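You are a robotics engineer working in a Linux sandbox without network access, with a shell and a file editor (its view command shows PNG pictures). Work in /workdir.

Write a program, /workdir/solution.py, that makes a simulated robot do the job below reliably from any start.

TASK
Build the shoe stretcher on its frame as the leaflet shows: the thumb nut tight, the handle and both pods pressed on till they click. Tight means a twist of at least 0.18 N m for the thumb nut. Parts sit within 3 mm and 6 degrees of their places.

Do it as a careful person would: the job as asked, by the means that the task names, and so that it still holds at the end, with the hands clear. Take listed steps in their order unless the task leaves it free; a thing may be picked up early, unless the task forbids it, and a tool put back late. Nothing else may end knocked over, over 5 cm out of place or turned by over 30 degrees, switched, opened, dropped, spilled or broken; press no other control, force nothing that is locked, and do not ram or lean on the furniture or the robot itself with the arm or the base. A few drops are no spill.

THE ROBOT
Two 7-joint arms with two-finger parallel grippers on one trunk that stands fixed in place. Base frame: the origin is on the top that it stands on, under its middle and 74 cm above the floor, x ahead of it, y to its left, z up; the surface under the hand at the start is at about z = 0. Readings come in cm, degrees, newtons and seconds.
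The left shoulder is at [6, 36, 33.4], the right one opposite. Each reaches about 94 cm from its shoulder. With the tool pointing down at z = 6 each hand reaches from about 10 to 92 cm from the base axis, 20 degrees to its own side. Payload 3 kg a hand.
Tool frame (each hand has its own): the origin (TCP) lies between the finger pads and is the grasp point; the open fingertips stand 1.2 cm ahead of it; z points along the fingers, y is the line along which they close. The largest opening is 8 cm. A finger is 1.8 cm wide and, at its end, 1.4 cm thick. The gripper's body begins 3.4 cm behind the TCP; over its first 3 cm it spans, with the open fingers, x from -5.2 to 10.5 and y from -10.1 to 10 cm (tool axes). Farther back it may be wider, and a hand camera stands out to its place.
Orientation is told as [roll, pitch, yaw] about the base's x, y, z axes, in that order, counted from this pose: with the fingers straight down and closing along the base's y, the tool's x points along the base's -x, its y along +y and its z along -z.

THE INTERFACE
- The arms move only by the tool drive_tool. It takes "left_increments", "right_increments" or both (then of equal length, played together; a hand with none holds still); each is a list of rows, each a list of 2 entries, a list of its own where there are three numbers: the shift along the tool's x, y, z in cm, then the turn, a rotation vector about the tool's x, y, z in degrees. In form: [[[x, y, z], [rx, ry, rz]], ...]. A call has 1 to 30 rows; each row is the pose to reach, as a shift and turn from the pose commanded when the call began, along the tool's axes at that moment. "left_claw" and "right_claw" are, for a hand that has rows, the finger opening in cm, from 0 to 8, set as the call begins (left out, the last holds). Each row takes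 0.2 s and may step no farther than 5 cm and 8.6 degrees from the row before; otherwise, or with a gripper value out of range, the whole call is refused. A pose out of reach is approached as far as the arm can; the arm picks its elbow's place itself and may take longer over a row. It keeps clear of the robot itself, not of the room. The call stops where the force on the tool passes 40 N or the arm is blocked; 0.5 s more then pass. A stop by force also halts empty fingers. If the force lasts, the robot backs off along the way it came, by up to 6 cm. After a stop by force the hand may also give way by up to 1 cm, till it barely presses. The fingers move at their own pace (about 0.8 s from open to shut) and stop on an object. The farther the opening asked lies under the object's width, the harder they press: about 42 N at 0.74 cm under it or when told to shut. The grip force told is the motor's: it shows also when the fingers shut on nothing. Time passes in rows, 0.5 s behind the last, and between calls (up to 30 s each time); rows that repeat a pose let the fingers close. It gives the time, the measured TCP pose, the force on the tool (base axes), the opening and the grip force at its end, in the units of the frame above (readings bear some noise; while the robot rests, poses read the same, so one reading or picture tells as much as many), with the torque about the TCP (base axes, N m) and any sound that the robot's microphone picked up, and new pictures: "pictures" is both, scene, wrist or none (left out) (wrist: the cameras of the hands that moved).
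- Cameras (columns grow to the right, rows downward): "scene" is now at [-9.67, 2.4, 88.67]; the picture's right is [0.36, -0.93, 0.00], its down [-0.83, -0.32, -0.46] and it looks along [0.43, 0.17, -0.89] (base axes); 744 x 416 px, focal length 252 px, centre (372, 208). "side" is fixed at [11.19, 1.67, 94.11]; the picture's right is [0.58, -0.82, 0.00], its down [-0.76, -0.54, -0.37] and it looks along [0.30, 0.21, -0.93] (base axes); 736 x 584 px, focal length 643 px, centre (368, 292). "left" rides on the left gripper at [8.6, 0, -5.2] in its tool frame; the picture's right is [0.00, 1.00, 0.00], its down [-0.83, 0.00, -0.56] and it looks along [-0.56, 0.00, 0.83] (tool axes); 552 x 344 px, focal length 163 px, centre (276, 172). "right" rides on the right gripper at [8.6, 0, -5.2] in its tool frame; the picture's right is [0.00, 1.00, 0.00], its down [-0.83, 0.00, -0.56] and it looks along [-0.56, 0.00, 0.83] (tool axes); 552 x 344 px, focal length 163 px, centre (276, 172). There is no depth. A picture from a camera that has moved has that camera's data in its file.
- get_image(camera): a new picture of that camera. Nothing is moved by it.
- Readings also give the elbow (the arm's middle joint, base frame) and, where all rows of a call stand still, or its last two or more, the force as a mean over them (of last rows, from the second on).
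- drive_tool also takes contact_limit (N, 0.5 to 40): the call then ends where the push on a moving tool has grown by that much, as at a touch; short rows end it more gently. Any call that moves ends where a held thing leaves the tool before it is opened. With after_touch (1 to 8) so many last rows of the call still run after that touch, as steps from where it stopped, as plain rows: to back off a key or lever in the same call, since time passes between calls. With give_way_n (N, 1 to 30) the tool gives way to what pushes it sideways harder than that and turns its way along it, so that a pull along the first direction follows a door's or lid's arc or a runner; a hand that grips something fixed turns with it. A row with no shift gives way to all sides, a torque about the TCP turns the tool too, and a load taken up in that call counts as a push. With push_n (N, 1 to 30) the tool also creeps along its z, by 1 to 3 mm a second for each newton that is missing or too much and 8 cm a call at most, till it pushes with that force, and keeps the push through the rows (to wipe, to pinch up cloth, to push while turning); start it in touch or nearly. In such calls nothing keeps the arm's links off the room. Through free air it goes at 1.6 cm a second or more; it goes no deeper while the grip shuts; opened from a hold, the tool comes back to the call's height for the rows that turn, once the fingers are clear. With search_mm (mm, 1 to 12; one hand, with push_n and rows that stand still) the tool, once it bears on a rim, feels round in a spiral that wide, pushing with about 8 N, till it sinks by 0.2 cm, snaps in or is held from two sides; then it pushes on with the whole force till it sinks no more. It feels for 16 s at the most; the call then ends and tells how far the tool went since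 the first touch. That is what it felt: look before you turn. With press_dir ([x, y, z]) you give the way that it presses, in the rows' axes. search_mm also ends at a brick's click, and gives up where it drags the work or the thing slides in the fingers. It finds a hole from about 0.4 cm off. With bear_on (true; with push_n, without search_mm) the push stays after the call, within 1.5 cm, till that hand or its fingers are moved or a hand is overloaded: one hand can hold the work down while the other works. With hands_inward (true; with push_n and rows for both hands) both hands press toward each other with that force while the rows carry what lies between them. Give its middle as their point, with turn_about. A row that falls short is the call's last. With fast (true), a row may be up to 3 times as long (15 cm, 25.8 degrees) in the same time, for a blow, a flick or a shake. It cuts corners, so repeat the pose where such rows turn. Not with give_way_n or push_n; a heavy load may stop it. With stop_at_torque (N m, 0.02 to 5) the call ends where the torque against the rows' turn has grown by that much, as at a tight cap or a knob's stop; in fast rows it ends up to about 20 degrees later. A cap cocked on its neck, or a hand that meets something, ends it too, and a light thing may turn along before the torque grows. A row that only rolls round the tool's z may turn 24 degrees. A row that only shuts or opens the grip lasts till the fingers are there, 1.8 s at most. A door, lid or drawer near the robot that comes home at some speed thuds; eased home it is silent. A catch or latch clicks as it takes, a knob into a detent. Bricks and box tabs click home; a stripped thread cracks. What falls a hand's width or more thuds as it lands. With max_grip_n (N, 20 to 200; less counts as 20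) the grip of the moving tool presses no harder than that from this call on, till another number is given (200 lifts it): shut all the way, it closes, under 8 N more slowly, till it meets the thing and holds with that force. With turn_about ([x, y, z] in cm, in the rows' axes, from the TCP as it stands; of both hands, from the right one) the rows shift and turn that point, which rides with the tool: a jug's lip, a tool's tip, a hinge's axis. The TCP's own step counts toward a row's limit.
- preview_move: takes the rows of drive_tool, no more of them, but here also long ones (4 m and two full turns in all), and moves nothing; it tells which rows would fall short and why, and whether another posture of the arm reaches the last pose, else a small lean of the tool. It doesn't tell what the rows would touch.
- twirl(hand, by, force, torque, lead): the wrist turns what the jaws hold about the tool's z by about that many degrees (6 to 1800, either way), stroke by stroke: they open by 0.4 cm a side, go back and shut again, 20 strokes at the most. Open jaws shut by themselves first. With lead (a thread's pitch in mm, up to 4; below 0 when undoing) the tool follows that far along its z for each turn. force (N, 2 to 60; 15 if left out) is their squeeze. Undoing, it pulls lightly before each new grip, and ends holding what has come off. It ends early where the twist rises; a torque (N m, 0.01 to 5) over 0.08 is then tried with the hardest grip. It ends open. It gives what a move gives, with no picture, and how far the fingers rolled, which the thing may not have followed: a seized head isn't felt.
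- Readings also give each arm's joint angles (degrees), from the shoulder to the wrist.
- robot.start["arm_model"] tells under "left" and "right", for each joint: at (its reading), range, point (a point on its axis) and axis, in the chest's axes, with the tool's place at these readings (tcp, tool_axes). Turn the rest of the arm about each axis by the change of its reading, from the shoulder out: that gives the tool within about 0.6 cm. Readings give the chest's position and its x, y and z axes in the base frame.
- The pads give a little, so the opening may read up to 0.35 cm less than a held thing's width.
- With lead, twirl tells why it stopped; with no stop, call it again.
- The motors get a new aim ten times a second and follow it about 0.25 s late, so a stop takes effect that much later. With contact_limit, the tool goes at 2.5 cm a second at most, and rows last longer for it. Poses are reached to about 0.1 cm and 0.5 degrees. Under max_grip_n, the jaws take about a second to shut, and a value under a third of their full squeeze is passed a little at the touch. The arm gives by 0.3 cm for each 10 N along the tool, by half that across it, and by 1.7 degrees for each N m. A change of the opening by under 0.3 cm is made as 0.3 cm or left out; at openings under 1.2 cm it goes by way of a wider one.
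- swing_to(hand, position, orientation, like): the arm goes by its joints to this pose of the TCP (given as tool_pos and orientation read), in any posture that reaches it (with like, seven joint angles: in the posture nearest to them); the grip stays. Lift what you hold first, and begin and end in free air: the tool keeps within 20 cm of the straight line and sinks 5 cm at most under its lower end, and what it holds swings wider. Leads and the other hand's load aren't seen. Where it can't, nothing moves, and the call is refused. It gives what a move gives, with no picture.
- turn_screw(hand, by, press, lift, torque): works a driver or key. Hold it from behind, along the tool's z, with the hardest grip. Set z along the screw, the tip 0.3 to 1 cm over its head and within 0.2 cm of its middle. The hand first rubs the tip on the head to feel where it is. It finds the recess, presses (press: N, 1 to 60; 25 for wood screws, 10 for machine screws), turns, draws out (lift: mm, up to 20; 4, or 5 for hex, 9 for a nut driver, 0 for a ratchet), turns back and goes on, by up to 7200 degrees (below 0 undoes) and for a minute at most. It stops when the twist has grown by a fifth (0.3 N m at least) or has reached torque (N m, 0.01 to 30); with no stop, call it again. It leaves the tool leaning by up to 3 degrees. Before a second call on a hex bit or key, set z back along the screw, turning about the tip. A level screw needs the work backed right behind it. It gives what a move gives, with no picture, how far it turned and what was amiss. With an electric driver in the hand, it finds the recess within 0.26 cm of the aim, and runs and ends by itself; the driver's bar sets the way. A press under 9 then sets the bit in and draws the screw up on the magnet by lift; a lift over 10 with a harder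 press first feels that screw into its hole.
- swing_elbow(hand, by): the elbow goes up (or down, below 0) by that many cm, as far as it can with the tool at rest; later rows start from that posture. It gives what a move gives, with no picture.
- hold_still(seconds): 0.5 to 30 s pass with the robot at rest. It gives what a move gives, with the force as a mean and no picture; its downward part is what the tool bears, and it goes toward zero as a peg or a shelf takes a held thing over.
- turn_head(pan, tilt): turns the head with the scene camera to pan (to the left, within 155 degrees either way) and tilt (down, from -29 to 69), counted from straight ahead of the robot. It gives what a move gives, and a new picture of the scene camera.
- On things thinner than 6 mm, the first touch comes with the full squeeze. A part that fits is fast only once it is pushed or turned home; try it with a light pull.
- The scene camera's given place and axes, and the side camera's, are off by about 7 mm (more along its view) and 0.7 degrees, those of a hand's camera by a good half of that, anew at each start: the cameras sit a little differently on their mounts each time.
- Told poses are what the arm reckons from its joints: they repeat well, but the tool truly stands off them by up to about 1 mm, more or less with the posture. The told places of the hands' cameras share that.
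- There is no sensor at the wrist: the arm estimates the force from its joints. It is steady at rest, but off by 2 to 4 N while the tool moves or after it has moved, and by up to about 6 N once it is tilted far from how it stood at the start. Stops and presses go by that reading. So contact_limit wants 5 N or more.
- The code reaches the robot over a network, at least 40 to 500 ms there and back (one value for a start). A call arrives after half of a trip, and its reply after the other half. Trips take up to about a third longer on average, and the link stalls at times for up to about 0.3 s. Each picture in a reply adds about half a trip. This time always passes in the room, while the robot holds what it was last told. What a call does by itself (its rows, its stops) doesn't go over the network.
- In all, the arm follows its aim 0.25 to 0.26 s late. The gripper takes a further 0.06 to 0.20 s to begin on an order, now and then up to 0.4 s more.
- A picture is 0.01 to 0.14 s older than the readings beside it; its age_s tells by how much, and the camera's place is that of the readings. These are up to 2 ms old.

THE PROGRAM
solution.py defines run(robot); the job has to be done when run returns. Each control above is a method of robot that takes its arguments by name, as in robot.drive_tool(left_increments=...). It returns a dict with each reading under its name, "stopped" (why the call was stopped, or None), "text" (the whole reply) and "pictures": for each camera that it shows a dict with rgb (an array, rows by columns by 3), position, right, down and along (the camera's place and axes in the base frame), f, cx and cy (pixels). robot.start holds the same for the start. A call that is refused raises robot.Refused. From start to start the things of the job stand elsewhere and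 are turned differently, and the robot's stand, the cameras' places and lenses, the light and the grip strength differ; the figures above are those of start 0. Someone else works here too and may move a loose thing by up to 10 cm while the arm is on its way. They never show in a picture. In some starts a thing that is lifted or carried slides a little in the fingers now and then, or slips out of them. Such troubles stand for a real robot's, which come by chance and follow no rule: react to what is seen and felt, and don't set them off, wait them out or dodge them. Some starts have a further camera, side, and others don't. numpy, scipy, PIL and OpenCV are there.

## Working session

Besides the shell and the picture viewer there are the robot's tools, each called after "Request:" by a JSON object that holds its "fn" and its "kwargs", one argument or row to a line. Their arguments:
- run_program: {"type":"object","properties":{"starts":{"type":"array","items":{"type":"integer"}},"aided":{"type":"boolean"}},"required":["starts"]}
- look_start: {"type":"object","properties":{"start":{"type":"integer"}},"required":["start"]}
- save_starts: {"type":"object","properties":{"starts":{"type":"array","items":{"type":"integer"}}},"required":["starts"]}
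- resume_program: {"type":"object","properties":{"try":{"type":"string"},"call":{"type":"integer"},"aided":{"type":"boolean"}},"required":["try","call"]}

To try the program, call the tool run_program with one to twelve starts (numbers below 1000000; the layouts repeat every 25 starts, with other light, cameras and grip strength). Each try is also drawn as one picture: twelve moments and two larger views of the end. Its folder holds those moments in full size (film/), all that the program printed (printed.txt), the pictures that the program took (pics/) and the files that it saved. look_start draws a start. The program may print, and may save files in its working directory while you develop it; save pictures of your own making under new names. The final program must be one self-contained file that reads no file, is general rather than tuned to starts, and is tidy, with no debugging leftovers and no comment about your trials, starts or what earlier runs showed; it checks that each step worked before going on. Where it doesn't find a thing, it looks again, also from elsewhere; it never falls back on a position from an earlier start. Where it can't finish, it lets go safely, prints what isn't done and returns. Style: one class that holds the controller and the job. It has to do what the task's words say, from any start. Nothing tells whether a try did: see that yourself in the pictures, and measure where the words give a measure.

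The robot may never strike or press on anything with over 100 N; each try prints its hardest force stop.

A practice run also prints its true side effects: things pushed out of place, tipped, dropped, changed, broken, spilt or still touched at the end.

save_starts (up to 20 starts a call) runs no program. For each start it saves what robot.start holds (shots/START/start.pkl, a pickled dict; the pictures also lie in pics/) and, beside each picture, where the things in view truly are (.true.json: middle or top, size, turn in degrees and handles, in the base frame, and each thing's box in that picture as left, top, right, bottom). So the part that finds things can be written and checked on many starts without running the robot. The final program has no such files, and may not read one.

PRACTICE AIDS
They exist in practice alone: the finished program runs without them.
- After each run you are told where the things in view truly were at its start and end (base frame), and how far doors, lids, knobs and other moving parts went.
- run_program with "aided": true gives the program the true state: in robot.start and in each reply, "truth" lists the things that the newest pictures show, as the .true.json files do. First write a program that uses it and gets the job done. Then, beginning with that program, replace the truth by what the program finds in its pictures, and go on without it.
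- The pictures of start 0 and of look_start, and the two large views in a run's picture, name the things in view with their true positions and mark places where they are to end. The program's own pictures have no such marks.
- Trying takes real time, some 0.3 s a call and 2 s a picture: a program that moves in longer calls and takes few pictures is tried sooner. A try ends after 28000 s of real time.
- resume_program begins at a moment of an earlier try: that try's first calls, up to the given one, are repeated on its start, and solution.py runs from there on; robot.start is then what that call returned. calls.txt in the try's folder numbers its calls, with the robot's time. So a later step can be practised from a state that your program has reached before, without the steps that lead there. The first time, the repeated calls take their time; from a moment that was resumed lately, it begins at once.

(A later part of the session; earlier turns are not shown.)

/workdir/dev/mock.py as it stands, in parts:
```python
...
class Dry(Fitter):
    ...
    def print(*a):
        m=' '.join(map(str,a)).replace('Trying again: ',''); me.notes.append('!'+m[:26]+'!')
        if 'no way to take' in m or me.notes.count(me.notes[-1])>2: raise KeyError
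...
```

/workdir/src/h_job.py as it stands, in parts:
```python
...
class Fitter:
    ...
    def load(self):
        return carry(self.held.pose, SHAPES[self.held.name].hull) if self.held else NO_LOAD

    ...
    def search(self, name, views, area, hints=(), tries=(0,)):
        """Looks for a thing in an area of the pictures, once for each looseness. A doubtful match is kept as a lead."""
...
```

```bash
cd /workdir && cat src/f_plan.py
```

```text
# ---------------------------------------------------------------- keeping clear

CELL = 0.25
SPOTS = np.mgrid[-15:95:CELL, -70:115:CELL].transpose(1, 2, 0)
MAST = np.float32(100 * (norm(SPOTS - (1.6, 0.8), axis=2) < 5))
TRUNK = np.maximum(MAST, 42 * (norm(np.abs(SPOTS - (6, 0)) - (0, 36), axis=2) < 7.8))
HOME = {"left": (15, -20, 0, 135, 0, 65, -45), "right": (-15, -20, 0, 135, 0, 65, -45)}
PARKED = {"left": (-25, -33, -30, 142, -17, 68, -45), "right": (-42, -31, 13, 144, 8, 66, -33)}
NO_LOAD = np.zeros((0, 3))

HAND = np.concatenate([skin(faces(rings)[0], 0.9)[0] for rings in (
    box(-2.2, 2.2, -10.2, 10.2, -4.4, -3.4), box(-3.2, 3.2, -10.2, 10.2, -10, -4.4), box(-5.2, -3.2, -1.6, 1.6, -9, -4.4),
    box(3.2, 7.2, -1.6, 1.6, -9, -5), box(7.2, 10.5, -1.6, 1.6, -8, -4.2), lathe([(4.6, -20), (4.6, -10)]))]
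    + [np.linspace((x, -y, z), (x, y, z), 17) for x, y, z in
       ((-2.2, 10.2, -3.4), (2.2, 10.2, -3.4), (-3.2, 10.2, -4.4), (3.2, 10.2, -4.4), (-5.2, 1.6, -4.4), (10.5, 1.6, -4.2))])
FINGERS = np.concatenate([np.r_[skin(faces(rings)[0], 0.35)[0], rings[0]] for rings in fingers(0)])


def finger_points(opening):
    return FINGERS + np.outer(np.repeat([-0.5, 0.5], len(FINGERS) // 2), (0, opening, 0))


def cells(points):
    index = np.clip(np.round((points[..., :2] - SPOTS[0, 0]) / CELL).astype(int), 0, np.subtract(SPOTS.shape[:2], 1))
    return index[..., 0], index[..., 1]


def relief(things, heights=0):
    """A map of heights with some things on it."""
    heights = np.zeros(SPOTS.shape[:2], np.float32) + np.float32(heights)
    for name, T in things.items():
        points = carry(T, SHAPES[name].cloud)
        np.maximum.at(heights, cells(points), np.float32(points[:, 2]))
    return Record(heights=heights, grown={}, for_arm=cv2.dilate(np.maximum(heights, MAST), disc(6)))


def terrain(world, without=()):
    """The relief of the things, of the leaflet behind the frame and of the work places on both sides, but for where a part lies."""
    along, across = carry(inv(world["frame"]), np.insert(SPOTS, 2, 0, axis=2))[..., :2].transpose(2, 0, 1)
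    leaflets = np.clip(1.4 * (across - 17.7), 0, 27) * (across > 18.2) * ((np.abs(along + 2.2) < 21.5) | (along > 31) | (along < -44))
    neighbours = np.select([along < -56, along < -45, along > 29.5], [7, 1.5, 2.4], 0)
    for name in PARTS.keys() & world.keys():
        centre = carry(world[name], SHAPES[name].centre)
        if neighbours[cells(centre + np.outer((-1, 1), (0, SHAPES[name].radius, 0)))].any():
            neighbours[norm(SPOTS - centre[:2], axis=2) < SHAPES[name].radius + 2] = 0
    return relief({name: T for name, T in world.items() if name not in without}, np.maximum(leaflets, neighbours))


def disc(radius):
    reach = int(radius / CELL)
    return np.uint8(np.hypot(*np.mgrid[-reach:reach + 1, -reach:reach + 1]) <= reach + 0.3)


def clearances(ground, poses, points, aside):
    """For each pose, how high each of some points that ride with it stays over all that lies within aside of it."""
    if aside not in ground.grown:
        ground.grown[aside] = np.maximum(cv2.dilate(ground.heights, disc(aside)), TRUNK)
    points = carry(poses, points)
    return points[..., 2] - ground.grown[aside][cells(points)]


def headroom(ground, poses, points, aside):
    return clearances(ground, poses, points, aside).min(1)


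def cramp(arm, ground, tools, width, opening, allowance=0):
    """A cost for how tightly the hand fits at each tool pose, infinite where it doesn't, and for mishaps at like poses."""
    cost = np.full(len(tools), np.inf)
    wrist = norm(tools[:, :2, 3] - 25 * tools[:, :2, 2] - arm.base, axis=1)
    rows = np.flatnonzero((tools[:, 2, 2] < -0.15) & (wrist > 24) & (wrist < 79))
    rows = rows[tools[rows, 2, 3] - 3.4 * tools[rows, 2, 2] > 10 * np.abs(tools[rows, 2, 1])]
    tips = np.r_[finger_points(width), finger_points(opening)]
    for price, finger_gap, hand_gap in ((6, 0, 0.25), (3, 0.25, 0.5), (1, 0.25, 1), (0, 0.5, 1.5)):
        rows = rows[headroom(ground, tools[rows], HAND, hand_gap) > 0.15 + hand_gap / 2]
        rows = rows[headroom(ground, tools[rows], tips, finger_gap * (not allowance)) > 0.04 - allowance]
        cost[rows] = price + 8 * np.abs(tools[rows, 2, 1]) + np.maximum(0, np.abs(wrist[rows] - 52) - 22) / 2
    for T in arm.mishaps:
        cost += 3 * np.exp(-(norm(tools[:, :3, 3] - T[:3, 3], axis=1) / 3) ** 2 - (turns_between(T[None], tools)[0] / 25) ** 2)
    return cost


def leeway(arm, ground, joints):
    """For rows of joint angles, about how many cm the arm is from its limits, from itself and from the room."""
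    column, limb = arm_balls(arm, joints)
    own = norm(column[:, :, None] - limb[:, None], axis=3) - COLUMN_RADII[:, None] - LIMB_RADII
    room = limb[:, :9, 2] - LIMB_RADII[:9] - ground.for_arm[cells(limb[:, :9])] - 1.5
    limits = np.minimum(joints - arm.low, arm.high - joints) / 4 - 0.4
    return np.minimum.reduce([own.min((1, 2)), room.min(1), limits.min(1)])


def follow(arm, ground, joints, path):
    """For each posture, the least leeway while the tool follows a path (below zero where it can't) and the last angles."""
    least, joints = np.full(len(joints), 3.0), joints.copy()
    for tool in path:
        rows = np.flatnonzero(least > -1)
        if not len(rows):
            break
        joints[rows], there = inverse(arm, tool, joints[rows], 4)
        least[rows] = np.where(there, np.minimum(least[rows], leeway(arm, ground, joints[rows])), -9)
    return least, joints


def ways(ground, A, B, opening, load=NO_LOAD):
    """Paths from over A to over B that stay as low as the hand and its load allow, the plainest first."""
    yaw = (heading(B @ pose(yaw=90)) - heading(A @ pose(yaw=90)) + 180) % 360 - 180
    tilt = step_of(inv(A) @ pose(yaw=-yaw) @ B)[3:]
    shift = B[:3, 3] - A[:3, 3]
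    points = np.r_[HAND, finger_points(opening), load]
    for turn_at, turn in product((None, 0.5, 1, 0), [yaw] + [yaw - np.copysign(360, yaw)] * int(abs(yaw) > 30)):
        corners = np.array([(0, 0), (1, 1)] if turn_at is None else [(0, 0), (turn_at, 0), (turn_at, 1), (1, 1)], float)
        steps = (np.diff(corners, axis=0) * (norm(shift) / 3, (abs(turn) + norm(tilt)) / 8)).max(1)
        marks = np.r_[0, np.cumsum(steps + 1e-6)]
        at = np.linspace(0, marks[-1], 2 * int(np.ceil(marks[-1])) + 1)
        moved, turned = (np.interp(at, marks, share)[:, None] for share in corners.T)
        path = np.tile(A, (len(at), 1, 1))
        path[:, :3, :3] = (Rotation.from_euler("z", turned * turn, degrees=True).as_matrix() @ A[:3, :3]
                           @ Rotation.from_rotvec(turned * tilt, degrees=True).as_matrix())
        path[:, :3, 3] += moved * shift
        needed = path[:, 2, 3] + np.maximum(0, 0.9 - headroom(ground, path, points, 1.25))
        gaps = np.abs(np.subtract.outer(np.arange(len(at)), np.arange(len(at))))
        path[:, 2, 3] = (needed - 1.2 * np.maximum(gaps - 2, 0)).max(1)
        if path[:, 2, 3].max() < max(A[2, 3], B[2, 3], 25) + 1:
            yield list(path[::2])


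def through(*poses):
    """Rows along straight lines through poses, the first left out."""
    return [row for A, B in zip(poses, poses[1:]) for row in line(A, B, 4.5, 8.4)]


def backed(tool, distance=4.5):
    return tool @ pose((0, 0, -distance))


def way_out(arm, ground, tool, load=NO_LOAD):
    """Rows from a tool pose up into free air, away from the shoulder and the mast where these are near."""
    outward = np.r_[tool[:2, 3] - arm.base, 0]
    top = shifted(at_height(tool, max(tool[2, 3], 25)), unit(outward) * max(0, 38 - norm(outward)))
    top[0, 3] = max(top[0, 3], 32)
    return through(tool, *next(ways(ground, tool, top, 8, load), []), top)


def lookouts(ground, place, yaws):
    """Tool poses from which the camera sees a place well: from over it, and from higher up and farther back."""
    tools = np.array([tool_pose((*place[:2], max(place[2] + 11, 15) + back / 2), yaw=yaw) @ pose((2 + back, 0, 0))
                      for back, yaw in product((0, 10), yaws)])
    return shifted(tools, np.outer(np.clip(2 - headroom(ground, tools, HAND, 1.5), 0, 15), UP))


def arrivals(arm, ground, goal, ahead, hint):
    """Postures in free air that suit going down to a goal and on from there, and how much leeway each of them leaves."""
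    joints = np.r_[postures(arm, goal), hint]
    coming, tops = follow(arm, ground, joints, [goal, *way_out(arm, ground, goal)])
    least = np.minimum(coming, follow(arm, ground, joints, ahead)[0]).clip(max=1.5)
    return tops[least > 0], least[least > 0]


def swings(arm, ground, joints, ends, leeways):
    """Rows of postures that lead through free air to one of the ends, in short steps; the best first."""
    def clear(before, after):
        sweep = np.linspace(before, after, 16)
        return headroom(ground, forward(arm, sweep)[0], HAND, 1.25).min() > 5 and leeway(arm, ground, sweep).min() > -0.5

    for via, end in product(([], [HOME[arm.hand]]), ends[np.argsort(norm(ends - joints, axis=1) / 300 - leeways)]):
        stops = np.array([joints, *via, end])
        if all(map(clear, stops, stops[1:])):
            yield np.concatenate([np.linspace(before, after, 2 + int(np.abs(after - before)[:6].max() / 45))[1:]
                                  for before, after in zip(stops, stops[1:])])


# ---------------------------------------------------------------- choosing a move

STAGING_COST = 4
SHOVING_COST = 6.5


def workable(arm, ground, moves, ways_of):
    """The best of some moves that the arm can make in one go, with its path and the postures that it may begin in."""
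    known, best, tried = {}, None, 0

    def usable(tool):
        key = tool.round(2).tobytes()
        if key not in known:
            joints = postures(arm, tool)
            least = follow(arm, ground, joints, [tool, backed(tool), *way_out(arm, ground, backed(tool))])[0]
            least *= headroom(ground, np.array([backed(tool, 2), backed(tool)]), HAND, 0.25).min() > 0.2
            known[key] = joints[least > 0.3], least[least > 0.3]
        return known[key]

    for move in sorted(moves, key=lambda move: move.cost):
        if move.cost == np.inf or len(known) > 70 or tried > 14 or (best and move.cost > best.cost - 0.5):
            break
        if len(usable(move.take)[0]) and len(usable(move.put)[0]):
            tried += 1
            for way in ways_of(move):
                move.path = through(move.take, *way, move.put, backed(move.put)) + way_out(arm, ground, backed(move.put))
                joints, least = usable(move.take)
                least = np.minimum(least, follow(arm, ground, joints, move.path)[0])
                if least.max() > 0.3:
                    move.cost += 4 * max(0, 1.2 - least.max())
                    move.arm, move.postures = arm, joints[least > 0.3]
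                    best = move if not best or move.cost < best.cost else best
                    break
    return best


def carrying(ground, name, run_in):
    """Gives the ways of a move that lifts a part; run_in leads to its last pose."""
    def ways_of(move):
        before = shifted(move.put, -run_in)
        return ([*way, before] for way in ways(ground, move.take, before, move.grip.width, carry(move.grip.holds, SHAPES[name].hull)))

    return ways_of


def placing_move(arm, name, world, ends, run_in, kind):
    """Takes a part by one of its grips and brings it to one of the poses ends."""
    item, ground, mounting, moves = PARTS[name], terrain(world, [name]), kind == "mount", []
    for grip in item.grips:
        if grip.firm or not mounting:
            takes, puts = world[name] @ item.alike @ grip.tool, ends @ grip.tool
            take_costs = cramp(arm, ground, takes, grip.width, grip.opening)
            if np.isfinite(take_costs).any():
                put_costs = cramp(arm, ground, puts, grip.width, grip.width + 0.8, grip.proud * mounting)
                costs = grip.cost + take_costs[:, None] + put_costs + turns_between(takes, puts) / 90
                moves += [Record(kind=kind, cost=costs[i, j], grip=grip, take=takes[i], put=puts[j], end=ends[j])
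                          for i, j in np.argwhere(np.isfinite(costs))]
    return workable(arm, ground, moves, carrying(ground, name, run_in))


def seat_of(name, world):
    return world["frame"] @ PARTS[name].seat


def cheapest(moves, good_enough):
    """The best of some moves, or the first that is good enough; they are worked out only as far as needed."""
    best = None
    for move in filter(None, moves):
        best = move if not best or move.cost < best.cost else best
        if best.cost < good_enough:
            break
    return best


def mounting_move(arms, name, world):
    item = PARTS[name]
    ends = raised(seat_of(name, world), item.drop) @ item.alike
    run_in = way_of(name, world) * (item.gate + GATE_GAP + RUN_UP - item.drop)
    return cheapest((placing_move(arm, name, world, ends, run_in, "mount") for arm in arms), 2.5)


def roomy_spots(arm, name, world):
    """Places on the table to put a part down, the roomiest near by first."""
    heights = np.maximum(terrain(world, [name]).heights, TRUNK)
    heights[np.abs(SPOTS[..., 1] - world["frame"][1, 3]) > 34] += 1
    low, high = (cv2.distanceTransform(np.uint8(heights < top), cv2.DIST_L2, 5) * CELL for top in (0.1, 4.5))
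    merit = (np.minimum(low - SHAPES[name].radius, 5) + np.minimum(high, 14) / 2 - norm(SPOTS - world[name][:2, 3], axis=2) / 12
             - np.maximum(np.abs(norm(SPOTS - arm.base, axis=2) - 50) - 18, 0) / 2 - np.maximum(18 - SPOTS[..., 0], 0))
    for _ in range(3):
        spot = SPOTS.reshape(-1, 2)[merit.argmax()]
        yield np.r_[spot, 0]
        merit[norm(SPOTS - spot, axis=2) < 12] = -99


def staging_move(arm, arms, name, world, later):
    """A move to a roomy place from which the part can be mounted in the later world; its cost counts both."""
    stance = shifted(PARTS[name].stances[-1], -SHAPES[name].centre * (1, 1, 0))
    for spot in roomy_spots(arm, name, world):
        ends = np.array([pose(spot, yaw=yaw) @ stance for yaw in range(0, 360, 20)])
        while len(ends) and (move := placing_move(arm, name, world, ends, -2 * UP, "stage")):
            if then := mounting_move(arms, name, {**later, name: move.end}):
                move.cost += then.cost + STAGING_COST
                return move
            ends = ends[[apart(end, move.end)[1] > 50 for end in ends]]
    return None


def lean_from(name, T, stance):
    """The angle by which a part leans out of a stance, and the direction that would be up in it."""
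    ups = PARTS[name].alike[:, :3, :3] @ stance[2, :3] @ T[:3, :3].T
    return np.degrees(np.arccos(ups[:, 2].max().clip(-1, 1))), ups[ups[:, 2].argmax()]


def toppled(name, T):
    return lean_from(name, T, PARTS[name].stances[-1])[0] > 20


def release(name, holds, stance):
    """The cost and the pose, over the origin, in which to let go of a held part so that it settles into a stance."""
    shape, best = SHAPES[name], (np.inf, None)
    height = carry(stance, shape.centre)[2]
    for lean in range(-75, 76, 5):
        end = tool_pose((0, 0, 0), pitch=lean) @ holds
        tilt, up = lean_from(name, end, stance)
        if tilt < (33 if height < 3 else 8):
            end, tilt = (levelled(end, up, UP), 0) if tilt < 8 else (end, tilt)
            end = shifted(end, -carry(end, shape.centre))
            tool = end @ inv(holds)
            end = raised(end, -np.r_[carry(end, shape.hull), carry(tool, HAND) - 0.4, carry(tool, FINGERS) - 0.1][:, 2].min())
            cost = (tilt + 40 * max(carry(end, shape.centre)[2] - height, 0)) / 4 + abs(lean) / 45
            best = min(best, (cost, end), key=lambda option: option[0])
    return best


def pinches(name, T):
    """Grips that serve to set a fallen part right. The fingers close level, which turns the part square to them."""
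    spun, alone = T @ PARTS[name].alike, relief({name: T})
    goals = [PARTS[name].stances[-1]] + [stance for stance in FALLEN[name].poses[:1] if lean_from(name, T, stance)[0] > 45]
    for point, axis, width in FALLEN[name].pinches:
        slopes = np.abs(spun[:, 2, axis])
        for lying in spun[slopes < min(slopes.min() + 0.1, 0.75)][:12]:
            across, centre = lying[:3, axis], carry(lying, point)
            squared = levelled(lying @ pose(point), across, unit(across * (1, 1, 0))) @ pose(np.negative(point))
            opening = min(width + 1.4 + 4 * abs(across[2]), 8)
            for lean, yaw, lift in product(range(-50, 51, 10), (-90, 90), (0, 0.35, 0.7, 1)):
                tool = tool_pose(centre + lift * UP, pitch=lean, yaw=np.degrees(np.arctan2(across[1], across[0])) + yaw)
                if headroom(alone, tool[None], np.r_[HAND, finger_points(opening)], 0)[0] > 0:
                    for detour, goal in enumerate(goals):
                        cost, end = release(name, inv(tool) @ squared, goal)
                        if cost < 15:
                            yield Record(tool=inv(T) @ tool, holds=inv(tool) @ squared, width=width, opening=opening, play=0.7,
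                                         end=end, detour=detour, cost=cost + 10 * detour + 2 * lift + 6 * abs(across[2]))


def righting_move(arm, arms, name, world, grips):
    """Turns a part that has fallen over back into its stance, or into a pose from which it can be got up."""
    T, ground = world[name], terrain(world, [name])
    costs = np.array([grip.cost + cramp(arm, ground, (T @ grip.tool)[None], grip.width, grip.opening)[0] / 3 for grip in grips])

    def moves_to(spot):
        for i in np.argsort(costs)[:40]:
            take, ends = T @ grips[i].tool, np.array([pose(spot, yaw=yaw) @ grips[i].end for yaw in range(0, 360, 30)])
            puts = ends @ inv(grips[i].holds)
            totals = costs[i] + cramp(arm, ground, puts, grips[i].width, grips[i].width + 1.2) / 3 + turns_between(take[None], puts)[0] / 90
            yield from (Record(kind="right", cost=cost, grip=grips[i], take=take, put=put, end=end) for cost, put, end in zip(totals, puts, ends))

    for moves in map(list, map(moves_to, roomy_spots(arm, name, world))):
        while move := workable(arm, ground, moves, carrying(ground, name, -2 * UP)):
            if not move.grip.detour or raising_move(arms, name, {**world, name: move.end}):
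                return move
            moves = [other for other in moves if apart(other.end, move.end)[1] > 50]
    return None


def prods(name, T, bearing):
    """Tool poses with the fingertips just behind a part, and their grips. Spread fingers keep it from turning."""
    shape, alone = SHAPES[name], relief({name: T})
    hull, (way, aside, _) = carry(T, shape.hull), pose(yaw=bearing)[:3, :3].T
    length, breadth, height = np.ptp(hull @ np.c_[way, aside, UP], axis=0)
    spread = min(0.35 * breadth, 5)
    for (opening, yaw), lean, share, offset in product(((spread, 0), (spread, 180), *product([0], range(0, 360, 90))), LEANS,
                                                       (0.1, 0.55) if height > 2.5 else (0,), (0, -0.7, 0.7)):
        tool, tips = tool_pose(carry(T, shape.centre) + offset * aside, pitch=lean, yaw=bearing + yaw) @ pose((0, 0, -1)), finger_points(opening)
        tool = raised(tool, 0.1 + hull[:, 2].min() + share * height - carry(tool, tips)[:, 2].min())
        row = shifted(tool, -np.outer(np.arange(shape.radius + 5, 0, -0.25), way))
        if first := np.argmax(headroom(alone, row, tips, 0.5) < 0.05):
            cost = abs(lean) / 20 + 2 * share + 4 * abs(offset) + min(length / breadth, 4) + (0 if opening else shape.radius / 2)
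            yield row[first - 1], Record(tool=inv(T) @ row[first - 1], opening=opening, cost=cost)


def taking_costs(arms, ground, T, slides, grips, alike):
    """How hard it is to get hold of a part after each of some slides."""
    costs = np.full(len(slides), np.inf)
    for grip, arm in product(sorted(grips, key=lambda grip: grip.cost), arms):
        tools = T @ alike @ grip.tool
        for tool in tools[(tools[:, 2, 2] < -0.5) & (np.abs(tools[:, 2, 1]) < 0.19)]:
            if len(rows := np.flatnonzero(costs > grip.cost + 2)):
                costs[rows] = np.minimum(costs[rows], grip.cost + cramp(arm, ground, shifted(tool, slides[rows]), grip.width, grip.opening))
    return costs


def slidable(ground, name, T, slides):
    """After which slides a part no more than grazes other things, beyond what it seems to do now."""
    sunk = (clearances(ground, shifted(T, np.r_[np.zeros((1, 3)), slides]), SHAPES[name].hull, 0) < -0.2).mean(1)
    return sunk[1:] < sunk[0] + 0.03


def distances_to_room(ground, name, T):
    """For slides of up to 30 cm each way, how far a part then still is from open ground, going round things."""
    slides = np.mgrid[-30:31, -30:31, 0:1].reshape(3, -1).T
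    free = slidable(ground, name, T, slides).reshape(61, 61)
    far = np.float32(99 * (headroom(ground, shifted(T, slides), SHAPES[name].hull[::4], 6) < -0.5)).reshape(61, 61)
    for _ in range(50):
        far = np.where(free, np.minimum(far, cv2.erode(far, None) + 1), 99)
    return far


def shoving_move(arms, name, world, grips, alike):
    """Slides a part that lies on the table to where one of some grips can take it, or else part of the way to open ground.

    At a cost, small loose parts are swept along.
    """
    shape, T, moves = SHAPES[name], world[name], {arm.hand: [] for arm in arms}
    small = [other for other in ("nut", *SOCKETS) if other != name and other in world and not engaged(other, world)]
    whole, ground, swept = terrain(world), terrain(world, [name]), terrain(world, [name, *small])
    far = distances_to_room(swept, name, T)
    for bearing in range(0, 360, 15) if carry(T, shape.hull)[:, 2].min() < 0.65 else ():
        slides = np.outer(np.arange(1, 25), pose(yaw=bearing)[:3, 0])
        slides = slides[:np.cumprod(slidable(swept, name, T, slides)).sum()]
        starts = [(cramp(arm, whole, take[None], grip.opening, grip.opening)[0], arm, take, grip)
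                  for (take, grip), arm in product(prods(name, T, bearing) if len(slides) > 2 else (), arms)]
        starts = [start for start in starts if start[0] < np.inf]
        if not starts:
            continue
        goals = taking_costs(arms, ground, T, slides, grips, alike) + 3 * (headroom(ground, shifted(T, slides), shape.hull, 1.25) < -0.5)
        left = far[tuple(np.round(slides[1:-1, :2] + 30).astype(int).T)]
        goals = np.minimum(np.max([goals[:-2], goals[1:-1], goals[2:]], 0), np.where(left < far[30, 30] - 1.5, 14 + left, np.inf))
        goals += np.arange(len(goals)) / 3 + 8 * (1 - np.cumprod(slidable(ground, name, T, slides))[2:])
        for tight, arm, take, grip in starts if goals.min() < np.inf else ():
            path = shifted(take, slides[:goals.argmin() + 3])
            tights = np.maximum.accumulate(cramp(arm, swept, path, grip.opening, grip.opening).clip(min=tight))[2:]
            costs = SHOVING_COST + grip.cost + goals[:len(tights)] + tights
            k = costs.argmin()
            near = [other for other in small if norm((path[:k + 3] - world[other])[:, :2, 3], axis=1).min() < 2 * shape.radius + 3]
            moves[arm.hand].append(Record(kind="shove", cost=costs[k], grip=grip, take=take, put=path[k + 2],
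                                          end=shifted(T, slides[k + 1]), near=near))
    return cheapest((workable(arm, swept, moves[arm.hand], lambda move: [[]]) for arm in arms), 0)


def lifting_move(arms, name, world, stuck=False):
    """Mounts a part, or first puts it down somewhere better. A part that is stuck on the frame goes back to the table."""
    def moves():
        yield None if stuck else mounting_move(arms, name, world)
        yield from (staging_move(arm, arms, name, world, world) for arm in arms)

    return cheapest(moves(), STAGING_COST + 3)


def raising_move(arms, name, world):
    """Gets a fallen part up: by one of its usual grips if the hand can lie that low, else by setting it right."""
    grips = list(pinches(name, world[name]))
    return lifting_move(arms, name, world) or cheapest((righting_move(arm, arms, name, world, grips) for arm in arms), 0)


def next_move(arms, name, world, stuck=False):
    """The next thing to do with a part: lift it, get it up or, where the hand has too little room for that, shove it."""
    if toppled(name, world[name]):
        return raising_move(arms, name, world) or shoving_move(arms, name, world, list(pinches(name, world[name]))[::3], UPRIGHT)
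    best = lifting_move(arms, name, world, stuck)
    if best and best.cost < SHOVING_COST + 6:
        return best
    shove = shoving_move(arms, name, world, PARTS[name].grips, PARTS[name].alike)
    if best and shove:
        then = lifting_move(arms, name, {**world, name: shove.end})
        return shove if then and then.cost + shove.cost < best.cost + 3 else best
    return best or shove


def early_move(arms, name, world):
    """A move that gets a part out of a place that the parts before it would wall in, if it lies in one."""
    later = {**world, **{other: seat_of(other, world) for other in ORDER[:ORDER.index(name)]}}
    late = next_move(arms, name, later)
    if late and late.cost < 2.5 * STAGING_COST:
        return None
    early = cheapest((staging_move(arm, arms, name, world, later) for arm in arms), 2.5 * STAGING_COST)
    if not early and not late:
        return shoving_move(arms, name, world, PARTS[name].grips, PARTS[name].alike)
    return early if early and (not late or early.cost < late.cost - 2) else None
```

```bash
cd /workdir && python - <<'E'
import pickle,re
T=pickle.load(open('runs/036_start347/texts.pkl','rb'))
print(len(T)); print(T[5][1][:1500])
E
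sed -n 484,500p runs/036_start347/log.txt | cut -c1-220
```

```text
399
clock: 17.7
left_tool_pos: [36.1, 39.41, 19.08]
left_orientation: [0.0, 0.6, -89.9]
left_ft_force: [-0.2, -1.3, 1.2]
left_moment: [0.06, -0.2, -0.07]
left_opening: 8.0
left_grip_force: 0.0
left_joint angles: [-0.5, -30.4, -7.4, 172.0, -7.0, 38.3, -91.3]
left_elbow: [-2.9, 37.01, 64.8]
right_tool_pos: [40.36, -53.64, 36.16]
right_orientation: [0.4, -0.7, -1.0]
right_ft_force: [0.5, -2.7, -0.7]
right_moment: [0.16, 0.0, 0.02]
right_opening: 8.0
right_grip_force: 0.1
right_joint angles: [-3.7, -32.5, -21.1, 144.0, -11.5, 66.7, -16.1]
right_elbow: [-4.71, -38.31, 64.2]
left joints allow a turn about the tool's z of: [160.0, -260.0]
chest position: [-0.01, 0.01, 33.4]
chest axes: [[1.0, 0.0, 0.0], [0.0, 1.0, 0.0], [0.0, 0.0, 1.0]]
head pan, tilt: [5.4, 62.7]
449  1004 PLAN white pod left mount c10.3 take [ 33.76 -12.45   1.51] 0,-12,143 put [39.2   1.7   5.52] 0,78,-70 w2.8 n44 11.8s
450  1019   . L drive incr=8 > [41.53, 22.63, 25.11] [1.6, 2.7, -91.2] F [-1.1, 1.2, -2.0] o 3.04 q 69 -33 -48 154 -34 54 -43  
451  1021   . L swing  > [44.9, 8.29, 30.7] [-8.0, 13.5, -151.0] F [-1.1, 0.5, -0.3] o 3.04 q 49 -8 -8 132 -19 60 -99  
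452  1024   . L swing  > [34.36, -12.98, 25.02] [-0.1, -11.9, 143.4] F [-0.9, 1.3, 0.0] o 3.04 q 30 16 30 110 -3 66 -154  
453  1027   . L drive incr=11 claw=2.8 > [34.49, -13.0, 5.85] [0.2, -12.3, 143.5] F [-0.5, 0.5, 0.0] o 2.74 q 33 36 25 113 -14 45 -148  
454  1027 SEE white pod 2.06 [ 32.88 -11.77   0.8 ] hd 142 up [ 0. -0.  1.] 1 TRUE@454 [32.8, -11.7, 0.8] -37.0 90
454  1027 SEE white pod 2.06 [ 32.88 -11.77   0.8 ] hd 142 up [ 0. -0.  1.] 1 TRUE@454 [32.8, -11.7, 0.8] -37.0 90
455  1030   . L drive incr=1 > [34.3, -12.86, 4.53] [-0.1, -11.8, 141.6] F [0.9, -0.2, 0.1] o 2.74 q 34 37 24 113 -16 44 -149  
456  1033   . L drive incr=13 cont=10 > [33.83, -12.53, 1.5] [-0.1, -11.8, 141.7] F [-0.2, -0.6, 0.7] o 2.74 q 35 40 23 113 -18 41 -148  
457  1034   . L drive incr=1 claw=0.0 > [33.84, -12.54, 1.51] [-0.1, -11.8, 141.7] F [-0.3, -0.6, 0.9] o 1.46 q 35 40 23 113 -18 41 -148  
459  1036   . L drive incr=1 > [33.8, -12.51, 2.4] [-0.1, -11.8, 141.7] F [-0.3, -0.5, -2.0] o 1.46 q 35 39 24 114 -17 41 -148  
460  1040   . L drive incr=20 > [37.43, -3.09, 6.97] [-0.4, 48.1, -120.2] F [0.4, 0.0, 0.1] o 1.46 q 90 37 -28 116 -25 61 -38  
461  1044   . L drive incr=11 > [39.2, 1.77, 7.33] [0.4, 78.0, -69.4] F [-0.6, 0.5, 0.0] o 1.46 q 75 65 -29 75 -1 118 -28  
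462  1044 MEAS white pod s0.86 slid [-0.08  0.08  0.05  0.11 -0.66  0.56] miss [-0.04 -0.12 -1.72] [ 0.8 -0.2  0. ] fr [ 0.02 -0.02 -0.  ] c [39.01  2.48  6.08] TRUE@462 [39.0, 2.4, 6.0] -71.0 1
463  1045   . L drive incr=2 > [39.36, 1.67, 6.89] [0.4, 78.0, -69.5] F [0.2, 0.8, 0.5] o 1.46 q 75 66 -29 74 -1 118 -27  
464  1045 MEAS white pod s0.86 slid [-0.07  0.07  0.06  0.27 -0.9   0.75] miss [-0.18 -0.02 -1.28] [ 1.  -0.3  0. ] fr [ 0.01 -0.03 -0.  ] c [39.15  2.38  5.64] TRUE@464 [39.2, 2.3, 5.6] -71.0 1
465  1047   . L drive incr=2 > [39.38, 1.81, 6.85] [0.4, 78.0, -69.4] F [-1.3, 1.2, 0.6] o 1.46 q 75 66 -29 74 -1 117 -27  
```

```bash
cd /workdir && python - <<'E'
import re
for l in open('runs/036_start347/log.txt'):
    m=re.search(r'> \[([-\d.]+), ([-\d.]+), ([-\d.]+)\] \[(.*?)\] F \[(.*?)\]',l)
    if m and float(m[1])>46 and float(m[3])<22: print(l[:200].rstrip())
E
```

```text
 39   119   . L drive incr=11 claw=5.6 > [49.06, -11.47, 6.64] [-0.3, -0.3, -105.4] F [-0.4, 0.6, 1.5] o 5.6 q 35 38 12 105 -12 37 -50
 41   121   . L drive incr=1 > [48.98, -11.46, 5.01] [0.2, -0.2, -105.4] F [0.6, -0.4, 1.1] o 5.6 q 36 40 11 105 -13 35 -49
 42   124   . L drive incr=13 cont=10 > [48.94, -11.55, 1.97] [0.2, -0.2, -105.4] F [-0.2, 0.6, 1.5] o 5.6 q 37 44 11 104 -14 32 -48
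 43   126   . L drive incr=1 claw=0.0 > [48.98, -11.55, 1.99] [-0.2, -0.3, -105.1] F [-0.6, 1.3, 1.1] o 3.56 q 36 44 11 103 -13 33 -48
 45   127   . L drive incr=1 > [48.87, -11.48, 4.63] [-0.2, -0.2, -105.0] F [-0.4, -0.6, -0.6] o 3.56 q 36 40 12 105 -13 35 -48
 67   169   . L drive incr=7 > [48.93, -11.03, 4.41] [1.2, -28.8, -106.7] F [-1.5, 0.2, -1.7] o 3.56 q 8 47 36 115 4 13 -78
 69   171   . L drive incr=1 > [48.89, -10.95, 3.29] [1.8, -28.6, -107.0] F [-1.5, 0.9, 0.0] o 3.56 q 8 48 36 115 4 12 -78
 70   173   . L drive incr=7 cont=8 > [48.94, -11.02, 2.31] [1.6, -29.1, -107.1] F [-0.7, -0.5, -0.3] o 3.56 q 8 50 36 114 3 12 -79
 71   174   . L drive incr=1 claw=4.8 > [48.93, -11.01, 2.26] [1.7, -29.0, -107.1] F [-0.7, 0.2, 0.0] o 4.76 q 8 50 35 114 3 12 -79
 72   176   . L drive incr=4 > [49.43, -8.86, 6.14] [1.6, -29.1, -107.1] F [-1.6, -0.1, -0.1] o 4.76 q 4 43 38 118 6 14 -81
 73   177   . L drive incr=1 > [49.51, -8.87, 8.96] [1.7, -29.0, -107.0] F [-1.0, -0.3, -0.2] o 4.76 q 2 40 40 119 7 17 -80
 74   179   . L drive incr=5 claw=8.0 > [49.86, -8.46, 15.05] [-0.3, -0.2, -106.9] F [-0.5, -0.3, 0.6] o 7.96 q 26 27 20 110 -12 44 -53
 76   182   . L drive incr=9 claw=8.0 > [51.13, -9.87, 14.92] [0.0, 0.0, -167.1] F [-1.4, 0.5, 1.2] o 7.96 q 17 33 30 105 -22 47 -107
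 81   200   . R drive incr=20 claw=5.6 > [48.95, -11.76, 6.56] [0.2, -0.9, 18.1] F [1.6, -2.1, 0.5] o 5.6 q -14 27 38 136 -40 26 40
 82   205   . R drive incr=20 claw=5.6 > [48.84, -11.58, 6.51] [0.1, -0.1, 175.8] F [2.3, -0.9, 1.7] o 5.6 q -36 45 61 132 -65 43 -103
 83   208   . R drive incr=11 claw=5.6 > [48.98, -11.63, 6.55] [-0.3, 0.0, -105.7] F [0.5, -0.3, 0.4] o 5.6 q -41 53 66 131 -71 50 -179
 85   210   . R drive incr=1 > [48.84, -11.53, 4.98] [0.2, 0.2, -105.8] F [0.6, -0.1, 1.0] o 5.6 q -40 54 64 131 -74 49 -177
 86   213   . R drive incr=13 cont=10 > [48.9, -11.52, 2.08] [0.2, 0.2, -105.7] F [0.7, -1.3, 0.1] o 5.6 q -37 57 60 129 -78 47 -175
 87   214   . R drive incr=1 claw=0.0 > [48.89, -11.53, 2.0] [0.1, 0.1, -105.4] F [1.1, -0.2, -0.2] o 3.56 q -37 57 60 129 -78 47 -176
 89   216   . R drive incr=1 > [48.9, -11.55, 4.57] [0.1, 0.1, -105.4] F [0.4, -1.4, -1.6] o 3.56 q -39 54 63 130 -74 49 -177
108   249   . L swing  > [49.05, 20.44, 17.48] [-21.1, -6.9, -178.6] F [-1.6, 1.2, -0.3] o 7.96 q -25 11 50 132 -28 59 -135
234   467   . L drive incr=17 claw=7.5 > [47.96, 37.9, 7.69] [-0.1, 0.0, -0.7] F [-0.2, -0.3, 1.4] o 7.46 q 0 11 -2 152 2 16 -4
236   469   . L drive incr=1 > [47.99, 38.08, 6.18] [-0.2, 0.5, 0.7] F [-0.6, -0.2, 0.2] o 7.46 q 0 14 -2 151 3 15 -4
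237   472   . L drive incr=13 cont=10 > [48.05, 38.02, 3.19] [0.2, 0.2, 0.4] F [-0.1, 0.1, -0.1] o 7.46 q 0 20 -2 150 3 10 -4
238   474   . L drive incr=1 claw=0.0 > [48.06, 38.02, 3.21] [0.2, 0.2, 0.4] F [-0.2, 0.5, -0.1] o 5.4 q 0 19 -2 150 3 10 -4
240   476   . L drive incr=1 > [48.01, 38.03, 4.39] [0.2, 0.2, 0.4] F [0.3, -0.8, -0.2] o 5.4 q 0 17 -2 150 2 12 -4
279   549   . L drive incr=13 claw=4.7 > [47.59, 21.39, 7.08] [0.0, 0.1, 1.0] F [-0.9, 0.9, 1.3] o 4.7 q 17 14 1 148 -1 17 21
281   551   . L drive incr=1 > [47.51, 21.38, 5.59] [0.0, 0.1, 0.4] F [-0.4, 0.7, 0.9] o 4.7 q 17 17 1 147 -1 15 20
282   554   . L drive incr=13 cont=10 > [47.6, 21.45, 2.57] [0.1, 0.1, 0.9] F [-0.3, -0.8, 2.2] o 4.7 q 18 22 0 146 -1 11 21
283   556   . L drive incr=1 claw=0.0 > [47.6, 21.46, 2.57] [0.0, 0.1, 0.9] F [-0.3, -0.7, 2.1] o 3.78 q 18 22 0 146 -1 11 21
285   558   . L drive incr=1 > [47.54, 21.5, 4.65] [0.1, 0.2, 0.9] F [-1.8, -1.4, 0.3] o 3.78 q 17 18 1 147 -1 14 21
372   833   . L drive incr=10 claw=5.2 > [47.45, 27.73, 8.43] [0.0, -0.2, 90.3] F [-0.8, 0.3, 0.6] o 5.2 q 13 10 -2 151 0 18 101
374   835   . L drive incr=1 > [47.45, 27.75, 6.88] [0.1, 0.3, 90.3] F [-0.9, -0.5, -0.5] o 5.2 q 12 13 -1 151 2 15 99
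375   838   . L drive incr=13 cont=10 > [47.44, 27.82, 3.97] [0.1, -0.2, 90.3] F [-0.5, 0.2, 0.1] o 5.2 q 13 18 -1 150 1 11 100
376   840   . L drive incr=1 claw=0.0 > [47.44, 27.82, 3.98] [0.1, -0.2, 90.3] F [-0.4, 0.3, 0.2] o 3.68 q 13 18 -1 150 1 11 100
378   842   . L drive incr=1 > [47.42, 27.83, 5.32] [0.1, -0.2, 90.3] F [-1.2, 2.4, -0.7] o 3.68 q 13 16 -1 150 1 13 100
```

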